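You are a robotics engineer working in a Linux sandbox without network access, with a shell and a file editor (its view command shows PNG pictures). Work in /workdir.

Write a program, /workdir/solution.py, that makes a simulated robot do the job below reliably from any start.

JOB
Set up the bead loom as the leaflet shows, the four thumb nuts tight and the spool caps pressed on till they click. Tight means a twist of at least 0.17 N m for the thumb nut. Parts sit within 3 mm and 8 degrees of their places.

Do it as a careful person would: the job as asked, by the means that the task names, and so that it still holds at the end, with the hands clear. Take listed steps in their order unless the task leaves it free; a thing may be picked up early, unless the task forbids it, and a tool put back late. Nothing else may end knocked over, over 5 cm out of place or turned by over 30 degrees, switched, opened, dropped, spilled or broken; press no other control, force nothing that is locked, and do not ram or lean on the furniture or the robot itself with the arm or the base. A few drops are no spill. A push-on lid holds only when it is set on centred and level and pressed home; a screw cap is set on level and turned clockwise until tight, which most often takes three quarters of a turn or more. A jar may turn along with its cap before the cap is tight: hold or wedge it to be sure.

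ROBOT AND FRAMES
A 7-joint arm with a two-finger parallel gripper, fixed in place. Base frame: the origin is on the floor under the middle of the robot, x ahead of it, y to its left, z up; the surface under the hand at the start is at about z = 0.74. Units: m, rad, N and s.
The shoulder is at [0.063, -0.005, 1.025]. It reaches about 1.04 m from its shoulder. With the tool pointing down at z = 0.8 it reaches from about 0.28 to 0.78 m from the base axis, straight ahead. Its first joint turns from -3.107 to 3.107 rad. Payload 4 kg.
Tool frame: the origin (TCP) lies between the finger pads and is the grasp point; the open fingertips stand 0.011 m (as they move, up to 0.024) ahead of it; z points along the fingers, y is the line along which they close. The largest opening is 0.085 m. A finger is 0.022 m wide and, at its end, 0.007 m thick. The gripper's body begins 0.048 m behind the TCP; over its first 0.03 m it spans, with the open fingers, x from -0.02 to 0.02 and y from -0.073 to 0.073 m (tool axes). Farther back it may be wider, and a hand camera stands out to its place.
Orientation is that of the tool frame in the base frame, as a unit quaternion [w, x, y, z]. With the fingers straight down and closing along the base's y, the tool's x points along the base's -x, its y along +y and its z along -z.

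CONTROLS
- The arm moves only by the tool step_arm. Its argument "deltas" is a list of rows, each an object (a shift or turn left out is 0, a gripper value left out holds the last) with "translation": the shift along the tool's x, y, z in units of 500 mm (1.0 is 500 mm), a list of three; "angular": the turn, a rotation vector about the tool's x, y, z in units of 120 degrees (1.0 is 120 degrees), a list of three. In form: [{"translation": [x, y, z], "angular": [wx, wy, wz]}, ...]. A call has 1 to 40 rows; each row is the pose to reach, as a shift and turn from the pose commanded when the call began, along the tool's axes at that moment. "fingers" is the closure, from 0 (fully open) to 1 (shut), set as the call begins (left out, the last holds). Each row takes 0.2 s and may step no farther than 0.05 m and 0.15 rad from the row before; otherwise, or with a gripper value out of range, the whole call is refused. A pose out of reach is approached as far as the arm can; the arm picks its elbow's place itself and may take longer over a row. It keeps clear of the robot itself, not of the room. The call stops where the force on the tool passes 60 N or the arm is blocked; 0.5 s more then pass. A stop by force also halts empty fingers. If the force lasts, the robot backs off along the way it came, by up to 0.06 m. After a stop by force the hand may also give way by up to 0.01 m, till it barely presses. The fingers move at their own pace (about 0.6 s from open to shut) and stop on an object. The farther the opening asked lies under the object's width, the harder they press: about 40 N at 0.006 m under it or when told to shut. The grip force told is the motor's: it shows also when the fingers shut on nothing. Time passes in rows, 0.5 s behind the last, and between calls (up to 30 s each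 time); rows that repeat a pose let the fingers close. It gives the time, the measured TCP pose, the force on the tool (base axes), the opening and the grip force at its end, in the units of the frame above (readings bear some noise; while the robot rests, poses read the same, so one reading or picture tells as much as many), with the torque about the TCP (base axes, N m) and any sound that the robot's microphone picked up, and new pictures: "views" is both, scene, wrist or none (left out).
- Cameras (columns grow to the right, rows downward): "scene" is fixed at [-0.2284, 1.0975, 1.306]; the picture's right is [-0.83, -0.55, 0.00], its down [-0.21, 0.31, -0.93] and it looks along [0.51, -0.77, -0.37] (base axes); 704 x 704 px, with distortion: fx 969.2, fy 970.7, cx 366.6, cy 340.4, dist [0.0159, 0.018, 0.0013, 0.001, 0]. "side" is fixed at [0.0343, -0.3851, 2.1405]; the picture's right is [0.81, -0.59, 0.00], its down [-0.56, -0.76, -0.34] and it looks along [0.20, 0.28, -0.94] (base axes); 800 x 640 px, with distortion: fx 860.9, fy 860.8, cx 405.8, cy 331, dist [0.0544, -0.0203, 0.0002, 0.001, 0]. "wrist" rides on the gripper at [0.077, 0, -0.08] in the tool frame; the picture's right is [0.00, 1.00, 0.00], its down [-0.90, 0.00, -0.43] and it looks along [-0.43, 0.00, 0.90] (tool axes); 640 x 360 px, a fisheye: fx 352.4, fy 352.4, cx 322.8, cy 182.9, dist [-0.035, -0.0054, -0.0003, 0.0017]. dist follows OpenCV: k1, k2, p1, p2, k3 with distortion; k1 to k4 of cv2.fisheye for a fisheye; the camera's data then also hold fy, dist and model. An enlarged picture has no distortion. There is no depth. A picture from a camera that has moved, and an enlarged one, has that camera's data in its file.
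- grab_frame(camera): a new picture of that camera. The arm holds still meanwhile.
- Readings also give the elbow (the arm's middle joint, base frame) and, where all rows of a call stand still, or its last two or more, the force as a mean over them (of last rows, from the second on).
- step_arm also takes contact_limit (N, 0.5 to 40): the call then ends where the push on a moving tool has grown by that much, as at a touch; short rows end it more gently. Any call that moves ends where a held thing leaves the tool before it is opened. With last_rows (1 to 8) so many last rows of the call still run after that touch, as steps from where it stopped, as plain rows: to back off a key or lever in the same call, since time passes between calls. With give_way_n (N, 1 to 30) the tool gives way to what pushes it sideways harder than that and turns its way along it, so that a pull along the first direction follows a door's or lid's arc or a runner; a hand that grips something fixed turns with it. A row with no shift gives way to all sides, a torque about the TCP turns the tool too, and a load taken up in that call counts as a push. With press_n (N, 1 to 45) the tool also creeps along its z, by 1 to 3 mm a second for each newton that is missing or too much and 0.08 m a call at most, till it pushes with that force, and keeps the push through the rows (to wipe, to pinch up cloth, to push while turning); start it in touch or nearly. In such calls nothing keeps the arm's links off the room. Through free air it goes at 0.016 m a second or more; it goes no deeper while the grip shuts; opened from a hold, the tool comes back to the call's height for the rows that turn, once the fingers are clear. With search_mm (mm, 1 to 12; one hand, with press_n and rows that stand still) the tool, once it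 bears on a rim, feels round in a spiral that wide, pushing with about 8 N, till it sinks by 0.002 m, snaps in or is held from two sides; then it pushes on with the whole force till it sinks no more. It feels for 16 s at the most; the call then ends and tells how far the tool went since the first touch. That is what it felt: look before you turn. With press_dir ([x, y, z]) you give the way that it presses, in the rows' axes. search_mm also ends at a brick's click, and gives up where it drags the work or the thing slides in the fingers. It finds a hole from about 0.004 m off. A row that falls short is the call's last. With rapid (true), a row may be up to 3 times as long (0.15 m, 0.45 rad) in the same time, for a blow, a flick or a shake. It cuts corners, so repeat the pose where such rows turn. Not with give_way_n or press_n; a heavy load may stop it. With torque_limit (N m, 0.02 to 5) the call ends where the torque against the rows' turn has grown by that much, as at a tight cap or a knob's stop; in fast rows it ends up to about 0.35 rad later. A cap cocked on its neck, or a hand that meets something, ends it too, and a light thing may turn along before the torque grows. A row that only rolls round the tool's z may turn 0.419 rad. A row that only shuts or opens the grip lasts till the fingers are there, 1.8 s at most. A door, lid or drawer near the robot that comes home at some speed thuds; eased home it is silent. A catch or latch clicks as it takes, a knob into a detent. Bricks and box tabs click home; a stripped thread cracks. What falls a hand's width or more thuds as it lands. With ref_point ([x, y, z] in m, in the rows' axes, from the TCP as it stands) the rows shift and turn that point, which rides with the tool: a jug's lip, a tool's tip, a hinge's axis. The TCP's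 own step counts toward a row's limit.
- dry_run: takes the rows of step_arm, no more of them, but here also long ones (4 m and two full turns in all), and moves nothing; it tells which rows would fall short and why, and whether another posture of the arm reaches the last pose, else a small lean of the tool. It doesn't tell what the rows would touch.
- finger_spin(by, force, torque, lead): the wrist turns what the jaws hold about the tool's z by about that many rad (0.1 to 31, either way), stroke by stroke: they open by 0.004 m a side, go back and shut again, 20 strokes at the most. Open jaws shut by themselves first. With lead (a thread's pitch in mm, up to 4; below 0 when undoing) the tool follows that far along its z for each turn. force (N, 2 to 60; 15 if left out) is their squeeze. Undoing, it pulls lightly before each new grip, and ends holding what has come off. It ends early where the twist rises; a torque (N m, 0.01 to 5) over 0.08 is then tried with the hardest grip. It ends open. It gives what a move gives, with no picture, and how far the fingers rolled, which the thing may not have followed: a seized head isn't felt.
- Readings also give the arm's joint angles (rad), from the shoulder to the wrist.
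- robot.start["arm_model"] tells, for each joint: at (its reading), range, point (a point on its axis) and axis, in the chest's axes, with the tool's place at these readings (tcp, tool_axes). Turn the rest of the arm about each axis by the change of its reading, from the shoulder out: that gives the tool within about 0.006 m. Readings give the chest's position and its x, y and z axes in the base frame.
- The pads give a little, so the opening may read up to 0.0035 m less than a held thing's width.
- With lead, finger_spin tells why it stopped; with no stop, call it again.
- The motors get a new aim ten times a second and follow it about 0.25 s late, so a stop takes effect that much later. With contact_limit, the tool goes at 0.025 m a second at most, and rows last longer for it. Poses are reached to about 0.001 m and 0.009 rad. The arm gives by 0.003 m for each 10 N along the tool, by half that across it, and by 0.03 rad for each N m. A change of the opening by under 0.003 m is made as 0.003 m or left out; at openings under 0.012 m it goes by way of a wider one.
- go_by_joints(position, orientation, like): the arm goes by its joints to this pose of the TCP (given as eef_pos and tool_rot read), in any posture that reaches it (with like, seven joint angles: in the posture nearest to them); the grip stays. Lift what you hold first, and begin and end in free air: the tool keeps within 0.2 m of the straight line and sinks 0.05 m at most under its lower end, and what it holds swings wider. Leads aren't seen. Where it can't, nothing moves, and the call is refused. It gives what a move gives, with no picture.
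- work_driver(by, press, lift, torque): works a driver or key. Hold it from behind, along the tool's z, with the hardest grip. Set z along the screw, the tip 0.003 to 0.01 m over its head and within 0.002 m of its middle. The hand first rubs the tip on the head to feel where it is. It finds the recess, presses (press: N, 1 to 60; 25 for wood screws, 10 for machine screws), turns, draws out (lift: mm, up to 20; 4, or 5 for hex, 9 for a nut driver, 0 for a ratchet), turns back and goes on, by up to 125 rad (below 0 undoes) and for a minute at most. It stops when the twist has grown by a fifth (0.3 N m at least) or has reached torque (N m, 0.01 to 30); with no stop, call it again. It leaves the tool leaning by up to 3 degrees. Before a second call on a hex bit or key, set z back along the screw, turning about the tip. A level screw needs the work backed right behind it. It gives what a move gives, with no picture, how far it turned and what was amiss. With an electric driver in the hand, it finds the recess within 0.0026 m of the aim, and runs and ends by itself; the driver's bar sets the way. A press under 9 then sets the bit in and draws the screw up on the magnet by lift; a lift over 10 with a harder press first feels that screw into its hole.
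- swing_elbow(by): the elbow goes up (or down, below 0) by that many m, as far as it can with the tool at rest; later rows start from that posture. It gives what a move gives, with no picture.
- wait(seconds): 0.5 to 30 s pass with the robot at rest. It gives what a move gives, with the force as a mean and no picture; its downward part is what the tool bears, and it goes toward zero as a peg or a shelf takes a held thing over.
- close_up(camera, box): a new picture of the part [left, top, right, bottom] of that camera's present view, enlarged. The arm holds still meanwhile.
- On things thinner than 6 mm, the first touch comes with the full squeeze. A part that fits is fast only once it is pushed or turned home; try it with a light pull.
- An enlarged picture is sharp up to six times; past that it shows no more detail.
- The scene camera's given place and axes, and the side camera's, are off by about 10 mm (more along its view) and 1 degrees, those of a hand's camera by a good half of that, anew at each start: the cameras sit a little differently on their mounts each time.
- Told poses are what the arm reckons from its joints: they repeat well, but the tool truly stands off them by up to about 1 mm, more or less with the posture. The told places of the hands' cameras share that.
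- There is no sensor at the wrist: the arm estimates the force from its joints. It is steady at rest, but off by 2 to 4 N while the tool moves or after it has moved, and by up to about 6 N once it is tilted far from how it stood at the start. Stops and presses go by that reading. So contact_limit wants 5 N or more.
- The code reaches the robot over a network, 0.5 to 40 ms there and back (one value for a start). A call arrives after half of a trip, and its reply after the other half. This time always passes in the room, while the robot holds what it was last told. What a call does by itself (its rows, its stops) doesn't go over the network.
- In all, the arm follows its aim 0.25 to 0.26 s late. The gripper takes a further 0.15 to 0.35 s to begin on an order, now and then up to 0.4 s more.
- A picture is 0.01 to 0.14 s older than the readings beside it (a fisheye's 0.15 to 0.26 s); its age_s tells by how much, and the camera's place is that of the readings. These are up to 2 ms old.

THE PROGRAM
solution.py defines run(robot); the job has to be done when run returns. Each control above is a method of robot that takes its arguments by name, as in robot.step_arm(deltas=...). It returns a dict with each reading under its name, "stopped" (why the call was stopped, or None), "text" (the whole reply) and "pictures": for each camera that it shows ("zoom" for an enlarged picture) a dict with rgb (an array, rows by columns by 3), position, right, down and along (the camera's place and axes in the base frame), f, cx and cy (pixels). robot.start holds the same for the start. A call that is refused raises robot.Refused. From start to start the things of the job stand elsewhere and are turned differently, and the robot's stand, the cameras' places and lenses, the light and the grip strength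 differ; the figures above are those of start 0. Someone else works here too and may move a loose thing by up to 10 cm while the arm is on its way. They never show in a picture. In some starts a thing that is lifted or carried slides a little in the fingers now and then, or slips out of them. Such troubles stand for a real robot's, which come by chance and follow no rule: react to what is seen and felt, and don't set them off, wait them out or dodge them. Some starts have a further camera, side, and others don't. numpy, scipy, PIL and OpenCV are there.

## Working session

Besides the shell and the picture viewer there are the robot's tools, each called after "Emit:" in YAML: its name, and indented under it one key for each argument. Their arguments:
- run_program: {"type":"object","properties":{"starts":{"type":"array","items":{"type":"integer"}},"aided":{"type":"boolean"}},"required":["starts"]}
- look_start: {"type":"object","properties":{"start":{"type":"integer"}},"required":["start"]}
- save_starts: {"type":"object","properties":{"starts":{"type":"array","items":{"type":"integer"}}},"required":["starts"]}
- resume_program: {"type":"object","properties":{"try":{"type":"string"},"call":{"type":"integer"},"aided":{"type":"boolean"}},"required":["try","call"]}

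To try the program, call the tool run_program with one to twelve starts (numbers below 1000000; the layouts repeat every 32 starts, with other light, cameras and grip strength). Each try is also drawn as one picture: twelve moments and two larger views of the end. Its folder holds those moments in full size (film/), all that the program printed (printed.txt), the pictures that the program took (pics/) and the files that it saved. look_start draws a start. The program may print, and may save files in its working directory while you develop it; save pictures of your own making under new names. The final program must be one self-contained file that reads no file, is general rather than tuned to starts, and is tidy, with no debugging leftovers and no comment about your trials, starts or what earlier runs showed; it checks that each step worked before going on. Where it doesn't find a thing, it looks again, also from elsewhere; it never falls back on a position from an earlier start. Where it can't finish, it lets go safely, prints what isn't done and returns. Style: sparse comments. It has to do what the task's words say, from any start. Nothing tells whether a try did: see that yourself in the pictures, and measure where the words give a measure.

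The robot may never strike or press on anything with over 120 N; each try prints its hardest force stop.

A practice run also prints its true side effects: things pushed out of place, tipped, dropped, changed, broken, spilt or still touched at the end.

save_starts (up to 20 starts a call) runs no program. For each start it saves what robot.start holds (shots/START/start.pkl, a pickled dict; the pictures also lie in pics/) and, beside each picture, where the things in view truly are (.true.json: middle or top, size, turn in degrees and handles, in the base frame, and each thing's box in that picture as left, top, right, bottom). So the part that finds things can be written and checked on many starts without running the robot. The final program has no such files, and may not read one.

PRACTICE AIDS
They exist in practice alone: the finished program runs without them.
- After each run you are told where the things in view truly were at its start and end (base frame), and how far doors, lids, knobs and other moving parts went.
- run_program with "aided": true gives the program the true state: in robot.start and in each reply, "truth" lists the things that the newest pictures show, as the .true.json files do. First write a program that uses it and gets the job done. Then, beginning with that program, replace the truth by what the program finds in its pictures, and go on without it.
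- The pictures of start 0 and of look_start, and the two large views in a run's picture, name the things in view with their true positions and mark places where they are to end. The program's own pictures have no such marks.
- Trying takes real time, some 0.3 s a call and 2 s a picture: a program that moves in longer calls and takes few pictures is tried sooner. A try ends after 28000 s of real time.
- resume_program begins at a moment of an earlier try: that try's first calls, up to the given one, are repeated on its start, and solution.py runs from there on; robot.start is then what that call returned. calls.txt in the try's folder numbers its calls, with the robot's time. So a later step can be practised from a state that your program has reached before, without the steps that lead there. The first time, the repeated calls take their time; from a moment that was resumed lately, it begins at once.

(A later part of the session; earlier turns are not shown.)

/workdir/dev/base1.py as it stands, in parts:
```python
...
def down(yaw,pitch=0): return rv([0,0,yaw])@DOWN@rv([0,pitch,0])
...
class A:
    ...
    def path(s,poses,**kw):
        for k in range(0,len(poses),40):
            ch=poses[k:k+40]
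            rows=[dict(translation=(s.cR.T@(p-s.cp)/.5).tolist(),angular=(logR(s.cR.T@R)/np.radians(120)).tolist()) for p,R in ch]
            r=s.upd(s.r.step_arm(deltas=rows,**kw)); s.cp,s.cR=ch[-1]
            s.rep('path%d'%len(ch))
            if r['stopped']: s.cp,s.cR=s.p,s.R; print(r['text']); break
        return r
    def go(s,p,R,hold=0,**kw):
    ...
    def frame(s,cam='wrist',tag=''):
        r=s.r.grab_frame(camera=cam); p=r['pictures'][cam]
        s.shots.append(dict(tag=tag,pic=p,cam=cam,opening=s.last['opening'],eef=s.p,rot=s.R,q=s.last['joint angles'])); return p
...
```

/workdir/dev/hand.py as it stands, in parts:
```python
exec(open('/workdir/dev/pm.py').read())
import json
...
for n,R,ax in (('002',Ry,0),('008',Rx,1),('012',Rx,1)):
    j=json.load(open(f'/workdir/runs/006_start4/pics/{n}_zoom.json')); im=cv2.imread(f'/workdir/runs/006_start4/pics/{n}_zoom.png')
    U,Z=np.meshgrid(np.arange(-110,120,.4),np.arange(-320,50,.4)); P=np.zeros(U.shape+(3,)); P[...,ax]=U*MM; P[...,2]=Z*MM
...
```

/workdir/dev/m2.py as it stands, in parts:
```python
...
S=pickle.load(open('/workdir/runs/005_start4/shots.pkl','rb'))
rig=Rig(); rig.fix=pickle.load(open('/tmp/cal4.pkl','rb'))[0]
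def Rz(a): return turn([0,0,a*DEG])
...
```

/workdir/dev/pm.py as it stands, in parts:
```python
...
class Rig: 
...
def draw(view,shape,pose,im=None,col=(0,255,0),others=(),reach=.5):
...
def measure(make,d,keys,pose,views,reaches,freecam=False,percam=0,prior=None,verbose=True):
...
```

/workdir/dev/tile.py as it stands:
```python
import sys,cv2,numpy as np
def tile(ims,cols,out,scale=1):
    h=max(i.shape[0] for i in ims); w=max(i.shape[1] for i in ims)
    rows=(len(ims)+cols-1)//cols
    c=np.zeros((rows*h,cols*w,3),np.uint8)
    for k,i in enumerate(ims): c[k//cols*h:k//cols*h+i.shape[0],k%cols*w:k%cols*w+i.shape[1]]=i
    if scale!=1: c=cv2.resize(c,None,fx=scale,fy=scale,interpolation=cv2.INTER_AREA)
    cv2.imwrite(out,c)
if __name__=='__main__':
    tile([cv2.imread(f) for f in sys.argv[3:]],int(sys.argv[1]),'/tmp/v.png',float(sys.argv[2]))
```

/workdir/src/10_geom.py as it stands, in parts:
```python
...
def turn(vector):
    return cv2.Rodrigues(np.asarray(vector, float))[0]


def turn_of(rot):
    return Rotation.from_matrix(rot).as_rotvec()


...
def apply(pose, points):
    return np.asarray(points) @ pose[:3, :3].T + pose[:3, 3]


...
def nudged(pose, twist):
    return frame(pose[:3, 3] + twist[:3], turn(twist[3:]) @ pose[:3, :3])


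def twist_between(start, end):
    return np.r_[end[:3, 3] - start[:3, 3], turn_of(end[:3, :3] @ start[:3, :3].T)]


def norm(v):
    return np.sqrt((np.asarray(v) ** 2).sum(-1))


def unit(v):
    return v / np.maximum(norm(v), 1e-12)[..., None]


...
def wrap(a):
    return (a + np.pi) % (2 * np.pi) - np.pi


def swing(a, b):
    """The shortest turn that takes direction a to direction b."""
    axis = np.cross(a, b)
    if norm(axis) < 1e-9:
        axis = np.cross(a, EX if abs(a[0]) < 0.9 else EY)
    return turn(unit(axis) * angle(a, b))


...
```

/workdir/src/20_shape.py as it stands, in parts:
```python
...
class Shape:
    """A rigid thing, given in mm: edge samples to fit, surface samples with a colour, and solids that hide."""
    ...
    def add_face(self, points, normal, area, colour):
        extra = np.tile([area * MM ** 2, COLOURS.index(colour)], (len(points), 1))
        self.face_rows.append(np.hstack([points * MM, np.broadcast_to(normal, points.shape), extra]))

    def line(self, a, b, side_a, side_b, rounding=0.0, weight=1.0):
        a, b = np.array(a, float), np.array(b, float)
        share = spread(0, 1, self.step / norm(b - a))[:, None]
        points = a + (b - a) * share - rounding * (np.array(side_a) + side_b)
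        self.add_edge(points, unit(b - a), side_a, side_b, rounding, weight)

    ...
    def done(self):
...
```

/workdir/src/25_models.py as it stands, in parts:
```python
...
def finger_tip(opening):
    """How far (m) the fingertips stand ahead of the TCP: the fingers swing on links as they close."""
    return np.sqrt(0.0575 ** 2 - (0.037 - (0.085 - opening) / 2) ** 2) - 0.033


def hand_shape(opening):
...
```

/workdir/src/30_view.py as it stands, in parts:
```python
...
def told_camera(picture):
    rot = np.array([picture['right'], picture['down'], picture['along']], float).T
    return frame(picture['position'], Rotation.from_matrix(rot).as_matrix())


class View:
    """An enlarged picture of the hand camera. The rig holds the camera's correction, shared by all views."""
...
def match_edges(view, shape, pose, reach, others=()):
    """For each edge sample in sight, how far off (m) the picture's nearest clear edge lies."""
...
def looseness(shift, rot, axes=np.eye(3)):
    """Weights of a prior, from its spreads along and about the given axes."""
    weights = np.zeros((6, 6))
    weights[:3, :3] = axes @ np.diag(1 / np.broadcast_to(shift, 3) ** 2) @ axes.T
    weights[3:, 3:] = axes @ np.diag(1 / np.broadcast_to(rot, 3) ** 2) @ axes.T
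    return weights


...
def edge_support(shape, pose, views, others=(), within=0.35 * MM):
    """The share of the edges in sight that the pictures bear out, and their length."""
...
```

View /tmp/v.png

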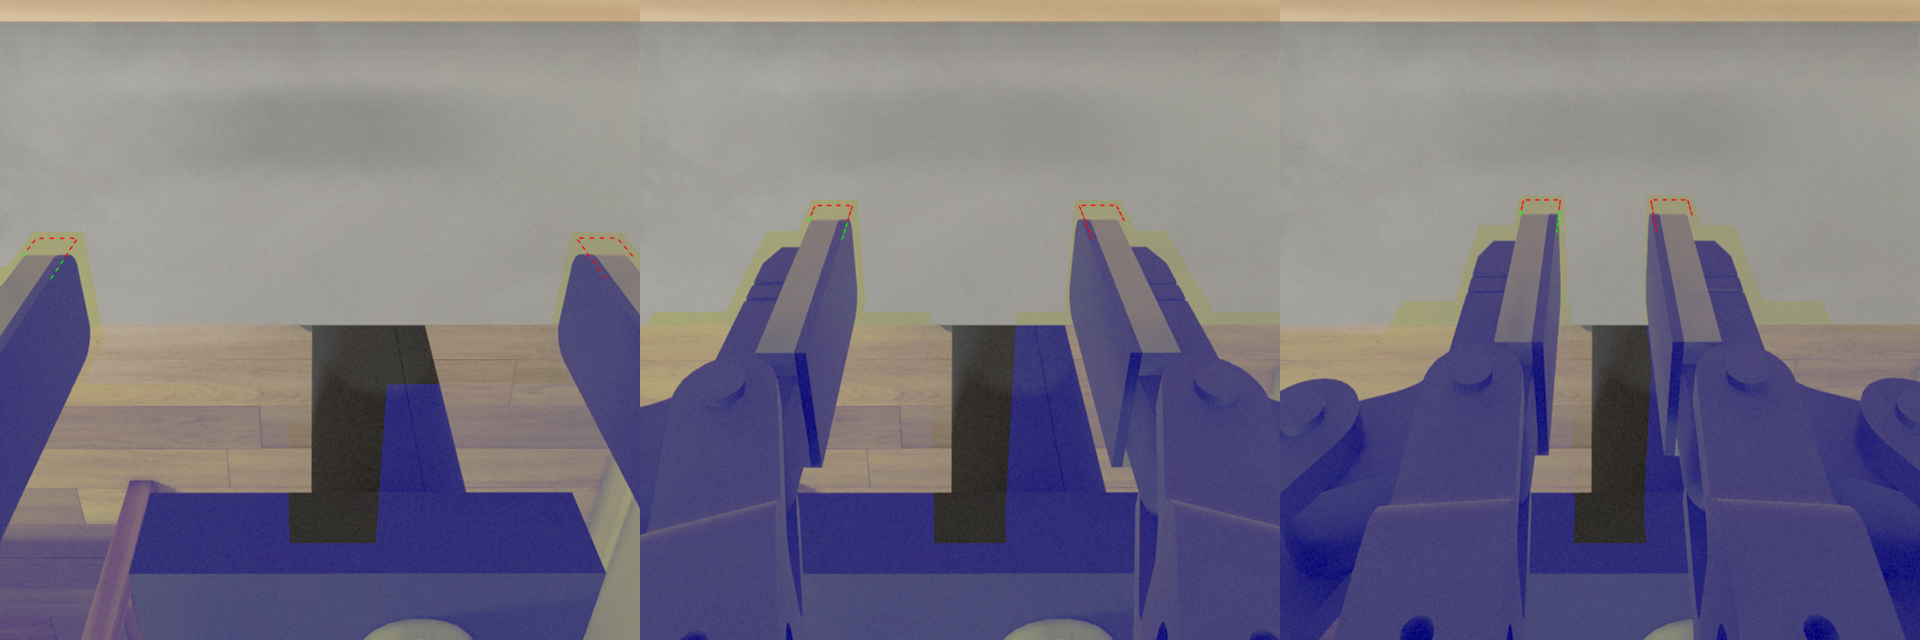

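```bash
cd /workdir && cat > dev/m3.py <<'E'
exec(open('/workdir/dev/pm.py').read()); exec(open('/workdir/src/25_models.py').read())
import json
from base1 import down
rig=Rig(); rig.fix=pickle.load(open('/tmp/cal4.pkl','rb'))[0]
tool=frame([.5506,.0797,.9303],down(np.pi))
def pads(d):
    s=Shape(1); gap=d['w']/2; tip=finger_tip(gap*2*MM)/MM
    for side in (-1,1):
        a,b=side*(gap+d['r']),side*(gap+d['t'])
        s.line((11,a,tip),(11,b,tip),EX,EZ); s.line((11,a,tip-d['L']),(11,b,tip-d['L']),EX,EZ)
        s.line((11,a,tip-d['L']),(11,a,tip),EX,EX);s.line((11,b,tip-d['L']),(11,b,tip),EX,EX)
    s.add_face(np.zeros((1,3)),EZ,0,'any'); s.boxes.append(np.array([[0,0,-100],[1,1,-99]])*MM); return s.done()
ims=[]
for n,w in list(zip('019 023 025 027 030 032 034 037 039 041'.split(),[.0851,.0684,.0511,.0425,.0344,.0252,.0173,.0131,.0085,0]))[2:9]:
    j=json.load(open(f'/workdir/runs/006_start4/pics/{n}_zoom.json')); j['rgb']=cv2.imread(f'/workdir/runs/006_start4/pics/{n}_zoom.png')[...,::-1]
    v=View(j,rig); d=dict(w=w*1e3,r=1.2,t=6.6,L=37.5)
    d,p=measure(pads,d,['r','t','L'],tool@frame([-.0012,0,-.002]),[v],[1.5,1,1,.7,.5,.3,.3,.2,.2],prior=looseness(.01,1e-5),verbose=False)
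    print(w,((inv(tool)@p)[:3,3]*1e3).round(2),{k:round(float(x),2) for k,x in d.items()},edge_support(pads(d),p,[v])[0])
    if w in(.0425,.0173): ims.append(draw(v,pads(d),p))
print(inv(tool)@v.pose)
tile(ims,2,'/tmp/v.png')
E
python3 dev/m3.py
```

```text
0.0511 [-0.59 -0.35 -4.29] {'w': 51.1, 'r': 1.79, 't': 6.88, 'L': 37.47} 0.8470319227091068
0.0425 [-1.25 -0.33 -3.14] {'w': 42.5, 'r': 1.83, 't': 6.98, 'L': 37.21} 0.8678083828802192
0.0344 [-0.98 -0.34 -3.62] {'w': 34.4, 'r': 1.72, 't': 6.84, 'L': 37.57} 0.8492972512787816
0.0252 [-1.68 -0.32 -2.44] {'w': 25.2, 'r': 1.93, 't': 7.12, 'L': 37.11} 0.8753694891899482
0.0173 [-2.01 -0.31 -1.92] {'w': 17.3, 'r': 1.83, 't': 7.04, 'L': 37.13} 0.8874984685791225
0.0131 [-2.28 -0.3  -1.44] {'w': 13.1, 'r': 1.89, 't': 7.13, 'L': 36.96} 0.8955224860392507
0.0085 [-2.28 -0.3  -1.41] {'w': 8.5, 'r': 1.7, 't': 6.94, 'L': 37.02} 0.8933421662801116
[[-2.19261230e-04 -8.99800570e-01 -4.36301371e-01  6.66687116e-02]
 [ 9.99999819e-01 -4.41855992e-04  4.08710801e-04 -2.18476429e-03]
 [-5.60540587e-04 -4.36301202e-01  8.99800504e-01 -7.60229339e-02]
 [ 0.00000000e+00  0.00000000e+00  0.00000000e+00  1.00000000e+00]]
```

```bash
cd /workdir && cat > src/40_arm.py <<'E'


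# ---------------------------------------------------------------- the arm

ROW_SHIFT, ROW_TURN = 0.046, 0.14
FULL_OPENING = 0.085


def pointing(yaw, pitch=0.0):
    """The tool points down, its camera toward yaw; a positive pitch lifts the camera."""
    return turn(EZ * yaw) @ np.diag([1.0, -1.0, -1.0]) @ turn(EY * pitch)


class Kinematics:
    def __init__(self, start):
        model = start['arm_model']
        chest = frame(start['chest position'], np.array(start['chest axes'], float).T)
        self.zero = np.array(model['at'], float)
        self.limits = np.array(model['range'], float) + [0.03, -0.03]
        self.points = apply(chest, model['point'])
        self.axes = unit(np.array(model['axis'], float) @ chest[:3, :3].T)
        self.home = tool_pose(start)
        self.shoulder = np.r_[self.points[0, :2], self.points[1, 2]]
        self.upper, self.fore = norm(self.points[3] - self.points[1]), norm(self.points[5] - self.points[3])
        self.hand = norm(self.home[:3, 3] - self.points[5])

    def forward(self, joints):
        rot, shift, points, axes = np.eye(3), np.zeros(3), [], []
        for point, axis, change in zip(self.points, self.axes, joints - self.zero):
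            points.append(rot @ point + shift)
            axes.append(rot @ axis)
            rot = rot @ turn(axis * change)
            shift = points[-1] - rot @ point
        return frame(shift, rot) @ self.home, np.array(points), np.array(axes)

    def follow(self, joints, goal, rounds=3):
        """The joints after the least change that brings the tool to the goal, and what is left to go."""
        for _ in range(rounds):
            pose, points, axes = self.forward(joints)
            left = np.r_[goal[:3, 3] - pose[:3, 3], 0.3 * cv2.Rodrigues(goal[:3, :3] @ pose[:3, :3].T)[0][:, 0]]
            if norm(left) < 3e-4:
                break
            jacobian = np.c_[np.cross(axes, pose[:3, 3] - points), 0.3 * axes].T
            for _ in range(2):
                change = jacobian.T @ np.linalg.solve(jacobian @ jacobian.T + 1e-4 * np.eye(6), left)
                free = (joints + change > self.limits[:, 0]) & (joints + change < self.limits[:, 1])
                if free.all():
                    break
                jacobian = jacobian * free
            joints = np.clip(joints + change / max(1, np.abs(change).max() / 0.3), *self.limits.T)
        return joints, norm(left)

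    def trace(self, joints, poses):
        """The joints at the end of a path, or None where the arm can't follow it."""
        for pose in poses:
            joints, left = self.follow(joints, pose, 6)
            if left > 2e-3:
                return None
        return joints

    def postures(self, poses):
        """Rough joints with the elbow straight up, and how far (rad) they stay from their ends."""
        x, z = poses[..., :3, 0], poses[..., :3, 2]
        wrist = poses[..., :3, 3] - self.hand * z - self.shoulder
        azimuth, level = np.arctan2(wrist[..., 1], wrist[..., 0]), norm(wrist[..., :2])
        cosine = (norm(wrist) ** 2 - self.upper ** 2 - self.fore ** 2) / (2 * self.upper * self.fore)
        bend = np.arccos(np.clip(cosine, -1, 1))
        rise = np.arctan2(wrist[..., 2], level) - np.arctan2(self.upper * np.sin(bend), self.fore + self.upper * np.cos(bend))
        out = np.stack([np.cos(azimuth), np.sin(azimuth), 0 * azimuth], -1)
        fore = out * np.cos(rise)[..., None] + EZ * np.sin(rise)[..., None]
        left = np.cross(EZ, out)
        under = np.cross(left, fore)
        roll = np.arctan2((z * left).sum(-1), (z * under).sum(-1))
        flex = np.arccos(np.clip((z * fore).sum(-1), -1, 1))
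        flipped = np.abs(roll) > 2.0
        roll, flex = np.where(flipped, wrap(roll + np.pi), roll), np.where(flipped, -flex, flex)
        hinge = left * np.cos(roll)[..., None] - under * np.sin(roll)[..., None]
        spin = np.arctan2((x * hinge).sum(-1), (x * np.cross(z, hinge)).sum(-1))
        joints = np.stack([azimuth, np.pi / 2 - rise - bend, 0 * bend, bend, roll, flex, spin], -1)
        room = np.minimum(joints - self.limits[:, 0], self.limits[:, 1] - joints)
        room[..., 3] = np.minimum(room[..., 3], 0.6 * (bend - 0.3))
        room[..., 6] += 0.08
        return joints, np.minimum(room.min(-1), 5 * (level - 0.2))

    def coordinates(self, pose):
        """Radius, azimuth, height, lean (two) and yaw: paths straight in these suit the arm."""
        off = pose[:2, 3] - self.shoulder[:2]
        azimuth = np.arctan2(off[1], off[0])
        rot = turn(-EZ * azimuth) @ pose[:3, :3]
        lean = swing(-EZ, rot[:, 2])
        x = lean.T @ rot[:, 0]
        return np.array([norm(off), azimuth, pose[2, 3], *turn_of(lean)[:2], np.arctan2(x[1], x[0])])

    def pose_at(self, coordinates):
        radius, azimuth, z, lean_x, lean_y, yaw = coordinates
        about = turn(EZ * azimuth)
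        return frame(about[:, 0] * radius + [*self.shoulder[:2], z], about @ turn([lean_x, lean_y, 0]) @ pointing(yaw))

    def rows_between(self, a, b):
        sweep = np.abs(b - a)
        turning = abs(b[1] + b[5] - a[1] - a[5])
        count = max(1, int(max(norm([sweep[0], sweep[2], sweep[1] * min(a[0], b[0])]) / ROW_SHIFT, turning / ROW_TURN)))
        while True:
            poses = [self.pose_at(a + (b - a) * k / count) for k in range(count + 1)]
            steps = np.array([twist_between(u, v) for u, v in zip(poses, poses[1:])])
            excess = max(norm(steps[:, :3]).max() / ROW_SHIFT, norm(steps[:, 3:]).max() / ROW_TURN)
            if excess <= 1:
                return poses[1:]
            count = int(np.ceil(count * excess))


def tool_pose(reading):
    w, x, y, z = reading['tool_rot']
    return frame(reading['eef_pos'], Rotation.from_quat([x, y, z, w]).as_matrix())


def straight(start, goal, step=ROW_SHIFT):
    twist = twist_between(start, goal)
    count = max(1, int(np.ceil(max(norm(twist[:3]) / step, norm(twist[3:]) / ROW_TURN))))
    return [nudged(start, twist * k / count) for k in range(1, count + 1)]


class Arm:
    """Moves the tool and takes pictures. eye is the camera's true pose in the tool frame."""

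    def __init__(self, robot):
        self.robot = robot
        self.reading = robot.start
        self.kinematics = Kinematics(robot.start)
        self.aim = self.tool
        self.lens = robot.start['pictures']['wrist']
        self.mounts = [inv(self.tool) @ told_camera(self.lens)]
        self.fix = np.eye(4)
        self.still = True

    @property
    def tool(self):
        return tool_pose(self.reading)

    @property
    def joints(self):
        return np.array(self.reading['joint angles'], float)

    @property
    def opening(self):
        return self.reading['opening']

    @property
    def force(self):
        return np.array(self.reading['contact_force'], float)

    @property
    def eye(self):
        mean = np.mean(self.mounts, 0)
        u, _, v = np.linalg.svd(mean[:3, :3])
        return frame(mean[:3, 3], u @ v) @ self.fix

    def call(self, name, **arguments):
        self.reading = getattr(self.robot, name)(**arguments)
        self.aim, self.still = self.tool, False
        return self.reading

    def follow(self, poses, settle=0, **options):
        """Runs the tool through the poses. True if it got to the last one."""
        poses = list(poses) + [poses[-1]] * settle
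        while poses:
            back = inv(self.aim)
            steps = [back @ pose for pose in poses[:40]]
            count = next((k for k, s in enumerate(steps) if np.trace(s[:3, :3]) < -0.7 or norm(s[:3, 3]) > 0.48), len(steps))
            deltas = [dict(translation=(s[:3, 3] / 0.5).tolist(), angular=(turn_of(s[:3, :3]) / (120 * DEG)).tolist())
                      for s in steps[:count]]
            reply = self.call('step_arm', deltas=deltas, **options)
            left = twist_between(self.tool, poses[count - 1])
            if reply['stopped'] or norm(left[:3]) > 5 * MM or norm(left[3:]) > 0.035 or 'out of reach' in reply['text']:
                return False
            self.aim, poses = poses[count - 1], poses[count:]
        self.still = settle > 1
        return True

    def line(self, goal, step=ROW_SHIFT, settle=0, **options):
        return self.follow(straight(self.aim, goal, step), settle, **options)

    def rest(self):
        if not self.still:
            self.follow([self.aim], 2)

    def place_exactly(self, goal, within=0.3 * MM):
        for _ in range(3):
            self.rest()
            left = twist_between(self.tool, goal)
            if norm(left[:3]) < within and norm(left[3:]) < 0.007:
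                return
            self.aim = self.tool
            self.line(goal, 0.02, settle=2)

    def set_opening(self, opening):
        self.follow([self.aim], 2, fingers=float(np.clip(1 - opening / FULL_OPENING, 0, 1)))

    def pixels_of(self, points, tool=None):
        """Where points fall in the hand camera's fisheye picture."""
        local = apply(inv((self.tool if tool is None else tool) @ self.eye), points)
        theta = np.arctan2(norm(local[..., :2]), local[..., 2])
        bent = theta * (1 + sum(k * theta ** (2 * n + 2) for n, k in enumerate(self.lens['dist'][:4])))
        return unit(local[..., :2]) * (self.lens['f'] * bent)[..., None] + [self.lens['cx'], self.lens['cy']]

    def look(self, points):
        """An enlarged picture that holds the points, as far as they are in view."""
        self.rest()
        size = np.array(self.lens['rgb'].shape[1::-1])
        pixels = np.clip(self.pixels_of(points), 0, size)
        half = np.minimum(np.maximum(np.ptp(pixels, axis=0) / 2, 45), size / 2)
        middle = np.clip((pixels.min(0) + pixels.max(0)) / 2, half, size - half)
        box = np.clip(np.r_[middle - half, middle + half], 0, np.tile(size, 2))
        picture = self.robot.close_up(camera='wrist', box=box.round().tolist())['pictures']['zoom']
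        view = View(picture, self)
        view.hand = hand_shape(self.opening)
        if len(self.mounts) < 16:
            self.mounts.append(inv(self.tool) @ view.told)
        return view

    def viewpoint(self, target, distance, yaw, slant):
        """The tool pose from which the camera, on the yaw side, sees the target that far off the vertical."""
        sight = self.eye[:3, :3] @ unit(np.array([0, -0.12, 1.0]))
        rot = pointing(yaw, np.arctan2(-sight[0], sight[2]) - slant)
        return frame(target - rot @ (sight * distance + self.eye[:3, 3]), rot)
E
cat > dev/lib.py <<'E'
import sys,glob,pickle,os
sys.path.insert(0,'/workdir/dev')
exec(compile(''.join(open(f).read() for f in sorted(glob.glob('/workdir/src/*.py'))),'src','exec'))
from tile import tile
def start(k): return pickle.load(open(f'/workdir/shots/{k}/start.pkl','rb'))
def draw(view,shape,pose,im=None,col=(0,255,0),others=(),reach=.5):
    im=view.rgb[...,::-1].copy() if im is None else im
    m=match_edges(view,shape,pose,reach*MM,others)
    if m is None: return im
    for p,n,c,o in zip(m['pixels'],m['normals'],m['clear'],m['offsets']):
        t=n[::-1]*[1,-1]*1.5
        good=c>.5 and abs(o)<max(.35*MM,m['pixel'])
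        cv2.line(im,tuple(((p-t)*16).astype(int).tolist()),tuple(((p+t)*16).astype(int).tolist()),col if good else (0,0,255),1,cv2.LINE_AA,4)
    return im
E
cat > /tmp/t.py <<'E'
exec(open('/workdir/dev/lib.py').read())
import time
K=Kinematics(start(4)); print(K.shoulder,K.upper,K.fore,K.hand)
rng=np.random.default_rng(0); n=0;t=time.time()
for i in range(400):
    T=frame([rng.uniform(.3,.8),rng.uniform(-.5,.5),rng.uniform(.76,1.1)],turn(np.r_[rng.normal(size=2)*.5,0])@pointing(rng.uniform(-3.14,3.14)))
    q,room=K.postures(T)
    if room>0.05:
        P=K.forward(q)[0]; e=twist_between(P,T); q2,l=K.follow(q,T,10); n+=1
        if n<5 or l>1e-3 or norm(e[3:])>.1: print(q.round(2),room.round(2),e.round(3),l)
print(n,time.time()-t)
E
python3 /tmp/t.py | head -20
```

```text
[0.0601 0.     1.0247] 0.42075010398097357 0.3143807245999665 0.3094002100839622
[-0.48  0.86  0.    1.52  0.32  0.57 -2.96] 0.14 [ 0.047  0.091  0.     0.387 -0.2   -0.456] 7.512334411984813e-07
[ 0.73  0.86  0.    1.09 -0.68  1.45  2.25] 0.47 [ 0.259 -0.288 -0.    -0.937 -0.844  0.507] 1.7406789416250763e-06
[-0.74  0.86  0.    2.02  1.06  0.86  2.62] 0.48 [ 0.274  0.302  0.     0.401 -0.363 -2.048] 2.2044496599402277e-05
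[ 0.04  0.41  0.    1.29 -0.49  1.25  0.79] 0.59 [ 0.012 -0.279 -0.    -0.977 -0.041  0.131] 4.439152400850569e-07
[-0.3   1.04  0.    0.98  0.23  1.32 -0.81] 0.41 [ 0.041  0.13   0.     0.4   -0.125 -0.2  ] 1.2671305739818113e-05
[ 0.55  0.27  0.    1.9   1.52  0.27 -0.28] 0.6 [-0.084  0.138  0.     2.139  1.303 -1.736] 0.00037763050741985776
[ 1.07  0.71  0.    1.07 -0.3   1.9   2.47] 0.11 [ 0.151 -0.084 -0.    -0.282 -0.509  0.118] 8.619826764869932e-07
[-1.08  0.68  0.    1.57  0.8   1.08 -1.27] 0.76 [ 0.345  0.183  0.     0.581 -1.093 -1.012] 9.78301382493226e-06
[-0.43  0.84  0.    1.49 -0.38  0.89  1.26] 0.71 [-0.076 -0.164 -0.    -0.501  0.23   0.528] 3.6245275064456014e-07
[0.26 0.63 0.   1.2  0.38 1.53 1.24] 0.49 [-0.057  0.218  0.     0.703  0.184 -0.194] 4.854650881242211e-06
[ 0.79 -0.02  0.    2.23 -0.12  0.6   2.36] 0.22 [ 0.031 -0.031 -0.    -0.139 -0.14   0.145] 5.0914980297912446e-05
[-0.43  0.38  0.    1.34  0.37  1.64 -1.17] 0.37 [ 0.092  0.199  0.     0.655 -0.304 -0.105] 3.7235953835880324e-06
[-0.34  0.48  0.    2.41 -0.56  0.28  1.06] 0.09 [-0.031 -0.088 -0.    -0.263  0.092  1.094] 4.645091804572392e-05
[-0.41  0.9   0.    1.41  0.34  0.33 -1.39] 0.66 [ 0.026  0.06   0.     0.46  -0.198 -0.455] 2.7004159842952337e-06
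[-0.04  0.36  0.    1.39  0.44  1.19 -0.54] 0.65 [ 0.01   0.244  0.     0.868 -0.034 -0.154] 9.261152486263312e-05
[ 0.36  1.24  0.    1.23  0.39  1.77 -0.38] 0.24 [-0.081  0.215  0.     0.452  0.171 -0.614] 4.656465786909243e-06
[ 0.07  0.51  0.    1.74 -0.6   0.47 -0.05] 0.76 [ 0.01  -0.159 -0.    -0.933 -0.062  0.754] 0.000288548243372567
[ 1.22  0.73  0.    1.59 -0.77  1.38  1.32] 0.63 [ 0.396 -0.147 -0.    -0.393 -1.059  1.032] 0.2167549078572249
[-0.33  0.84  0.    0.82  0.67  1.55  2.97] 0.13 [ 0.125  0.361  0.     1.26  -0.436 -0.119] 1.2579863561531977e-06Traceback (most recent call last):
  File "/tmp/t.py", line 10, in <module>
    if n<5 or l>1e-3 or norm(e[3:])>.1: print(q.round(2),room.round(2),e.round(3),l)
                                        ~~~~~^^^^^^^^^^^^^^^^^^^^^^^^^^^^^^^^^^^^^^^
BrokenPipeError: [Errno 32] Broken pipe
```

```bash
cd /workdir && wc -l src/*.py dev/*.py && cat src/10_geom.py src/20_shape.py
```

```text
   83 src/10_geom.py
  127 src/20_shape.py
  121 src/25_models.py
  152 src/30_view.py
  225 src/40_arm.py
   31 dev/base0.py
   69 dev/base1.py
   17 dev/hand.py
   14 dev/lib.py
   19 dev/m1.py
   30 dev/m2.py
   21 dev/m3.py
   93 dev/pm.py
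   10 dev/tile.py
 1012 total
"""Sets up the bead loom: finds the parts with the hand camera, stands them up where needed and fits them."""
import itertools

import cv2
import numpy as np
from scipy import ndimage
from scipy.spatial.transform import Rotation

MM = 1e-3
DEG = np.pi / 180
EX, EY, EZ = np.eye(3)


# ---------------------------------------------------------------- geometry

def turn(vector):
    return cv2.Rodrigues(np.asarray(vector, float))[0]


def turn_of(rot):
    return Rotation.from_matrix(rot).as_rotvec()


def frame(place=(0, 0, 0), rot=None):
    pose = np.eye(4)
    pose[:3, 3] = place
    if rot is not None:
        pose[:3, :3] = rot
    return pose


def inv(pose):
    return frame(-pose[:3, :3].T @ pose[:3, 3], pose[:3, :3].T)


def apply(pose, points):
    return np.asarray(points) @ pose[:3, :3].T + pose[:3, 3]


def shifted(pose, shift):
    return frame(pose[:3, 3] + shift, pose[:3, :3])


def nudged(pose, twist):
    return frame(pose[:3, 3] + twist[:3], turn(twist[3:]) @ pose[:3, :3])


def twist_between(start, end):
    return np.r_[end[:3, 3] - start[:3, 3], turn_of(end[:3, :3] @ start[:3, :3].T)]


def norm(v):
    return np.sqrt((np.asarray(v) ** 2).sum(-1))


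def unit(v):
    return v / np.maximum(norm(v), 1e-12)[..., None]


def angle(a, b):
    return np.arccos(np.clip(unit(np.asarray(a, float)) @ unit(np.asarray(b, float)), -1, 1))


def wrap(a):
    return (a + np.pi) % (2 * np.pi) - np.pi


def swing(a, b):
    """The shortest turn that takes direction a to direction b."""
    axis = np.cross(a, b)
    if norm(axis) < 1e-9:
        axis = np.cross(a, EX if abs(a[0]) < 0.9 else EY)
    return turn(unit(axis) * angle(a, b))


def spread(low, high, step):
    """Middles of equal pieces of about that length."""
    count = max(1, int(round(abs(high - low) / step)))
    return low + (high - low) * (np.arange(count) + 0.5) / count


def span(low, high, step):
    return np.linspace(low, high, max(2, int(np.ceil(abs(high - low) / step)) + 1))


# ---------------------------------------------------------------- models of the things

class Shape:
    """A rigid thing, given in mm: edge samples to fit, surface samples with a colour, and solids that hide."""

    def __init__(self, step):
        self.step = step
        self.edge_rows, self.face_rows, self.boxes, self.drums = [], [], [], []

    def add_edge(self, points, tangent, side_a, side_b, radius, weight):
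        columns = [np.broadcast_to(c, points.shape) for c in (points * MM, tangent, side_a, side_b)]
        self.edge_rows.append(np.hstack(columns + [np.tile([radius * MM, weight], (len(points), 1))]))

    def add_face(self, points, normal, area, colour):
        extra = np.tile([area * MM ** 2, COLOURS.index(colour)], (len(points), 1))
        self.face_rows.append(np.hstack([points * MM, np.broadcast_to(normal, points.shape), extra]))

    def line(self, a, b, side_a, side_b, rounding=0.0, weight=1.0):
        a, b = np.array(a, float), np.array(b, float)
        share = spread(0, 1, self.step / norm(b - a))[:, None]
        points = a + (b - a) * share - rounding * (np.array(side_a) + side_b)
        self.add_edge(points, unit(b - a), side_a, side_b, rounding, weight)

    def spokes(self, radius, step):
        theta = spread(0, 2 * np.pi, min(step / radius, 0.55))
        return np.stack([np.cos(theta), np.sin(theta), 0 * theta], 1)

    def ring(self, radius, z, side_a=(0, 1), side_b=(0, 1), at=(0, 0), weight=1.0):
        out = self.spokes(radius, self.step)
        sides = [out * r + EZ * h for r, h in (side_a, side_b)]
        self.add_edge(out * radius + [*at, z], np.cross(EZ, out), *sides, 0, weight)

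    def lathe(self, profile, colours, at=(0, 0), weights=None):
        """A turned body from its profile of (radius, z), listed from the bottom up."""
        profile = np.array(profile, float)
        normals = unit(np.diff(profile, axis=0))[:, ::-1] * [1, -1]
        for k in range(1, len(profile) - 1):
            if weights is None or weights[k - 1]:
                self.ring(*profile[k], normals[k - 1], normals[k], at, 1.0 if weights is None else weights[k - 1])
        for (r0, z0), (r1, z1), normal, colour in zip(profile, profile[1:], normals, colours):
            if r0 == r1 and z1 > z0:
                axis = np.array([[*at, z] for z in spread(z0, z1, self.step)])
                for side in (-1, 1):
                    self.add_edge(axis, EZ, 0 * EZ, 0 * EZ, side * r0, 1.0)
                self.drums.append(np.array([*at, r0, z0, z1]) * MM)
            length = np.hypot(r1 - r0, z1 - z0)
            shares = spread(0, 1, 1.5 * self.step / length)
            for share in shares:
                r, z = r0 + (r1 - r0) * share, z0 + (z1 - z0) * share
                out = self.spokes(r, 1.5 * self.step)
                area = 2 * np.pi * r * length / len(shares) / len(out)
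                self.add_face(out * r + [*at, z], out * normal[0] + EZ * normal[1], area, colour)

    def block(self, low, high, colour, without=()):
        low, high = np.array(low, float), np.array(high, float)
        self.boxes.append(np.array([low, high]) * MM)
        for axis, side in itertools.product(range(3), (-1, 1)):
            if (axis, side) not in without:
                ticks = [spread(a, b, 1.5 * self.step) for a, b in zip(low, high)]
                ticks[axis] = [high[axis] if side > 0 else low[axis]]
                points = np.array(list(itertools.product(*ticks)))
                area = np.prod(np.delete(high - low, axis)) / len(points)
                self.add_face(points, np.eye(3)[axis] * side, area, colour)

    def prism(self, outline, half, rounding):
        """The edges of an anticlockwise outline in (x, z) that is drawn out along y."""
        corners = np.array([[x, 0, z] for x, z in outline], float)
        normals = unit(np.cross(EY, np.roll(corners, -1, 0) - corners))
        for k, a in enumerate(corners):
            b = corners[(k + 1) % len(corners)]
            for side in (-EY, EY):
                self.line(a + side * half, b + side * half, normals[k], side, rounding)
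            convex = np.cross(normals[k], normals[k - 1])[1] > 0
            self.line(a - EY * half, a + EY * half, normals[k - 1], normals[k], rounding * convex, 1.0 if convex else 0.3)

    def done(self):
        self.edge = np.vstack(self.edge_rows)
        self.face = np.vstack(self.face_rows)
        corners = [box for box in self.boxes]
        corners += [np.array([[x - r, y - r, z0], [x + r, y + r, z1]]) for x, y, r, z0, z1 in self.drums]
        every = np.vstack(corners + [self.face[:, :3]])
        self.low, self.high = every.min(0), every.max(0)
        self.radius = norm(self.face[:, :3]).max() + MM
        return self

    def hides(self, eye, points, grow):
        """Which points lie behind the solids, as seen from the eye (all in the shape's frame)."""
        rays = points - eye
        rays = np.where(np.abs(rays) < 1e-9, 1e-9, rays)
        hidden = np.zeros(len(points), bool)
        for low, high in self.boxes:
            a, b = (low - grow - eye) / rays, (high + grow - eye) / rays
            near, far = np.minimum(a, b).max(1), np.maximum(a, b).min(1)
            hidden |= (near < far) & (near < 1) & (far > 0)
        flat = (rays[:, :2] ** 2).sum(1)
        for x, y, r, z0, z1 in self.drums:
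            off = eye[:2] - [x, y]
            middle = -(rays[:, :2] @ off) / flat
            square = middle ** 2 - (off @ off - (r + grow) ** 2) / flat
            half = np.sqrt(np.maximum(square, 0))
            a, b = (z0 - eye[2]) / rays[:, 2], (z1 - eye[2]) / rays[:, 2]
            inset = -grow / np.abs(rays[:, 2])
            near = np.maximum(middle - half, np.minimum(a, b) + inset)
            far = np.minimum(middle + half, np.maximum(a, b) - inset)
            hidden |= (square > 0) & (near < far) & (near < 1) & (far > 0)
        return hidden

    def outline(self, eye):
        """The edge samples that show from the eye: points, tangents, weights and their numbers."""
        point, tangent, side_a, side_b = (self.edge[:, k:k + 3] for k in (0, 3, 6, 9))
        radius, weight = self.edge[:, 12], self.edge[:, 13]
        sight = unit(eye - point)
        shows_a, shows_b = (side_a * sight).sum(1) > 0, (side_b * sight).sum(1) > 0
        tube = ~side_a.any(1)
        across, outward = unit(np.cross(tangent, sight)), unit(side_a + side_b)
        across *= np.where(tube, 1, np.sign((across * outward).sum(1)))[:, None]
        inner = shows_a & shows_b
        point = point + radius[:, None] * np.where(inner[:, None], outward, across)
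        weight = np.where(inner & (radius > 0), 0.35, 1) * weight
        keep = np.flatnonzero(tube | shows_a | shows_b)
        keep = keep[~self.hides(eye, point[keep], -0.45 * MM)]
        return point[keep], tangent[keep], weight[keep], keep


COLOURS = ['table', 'mat', 'wood', 'walnut', 'brass', 'yellow', 'teal', 'red', 'cloth', 'black', 'pale', 'any']
```

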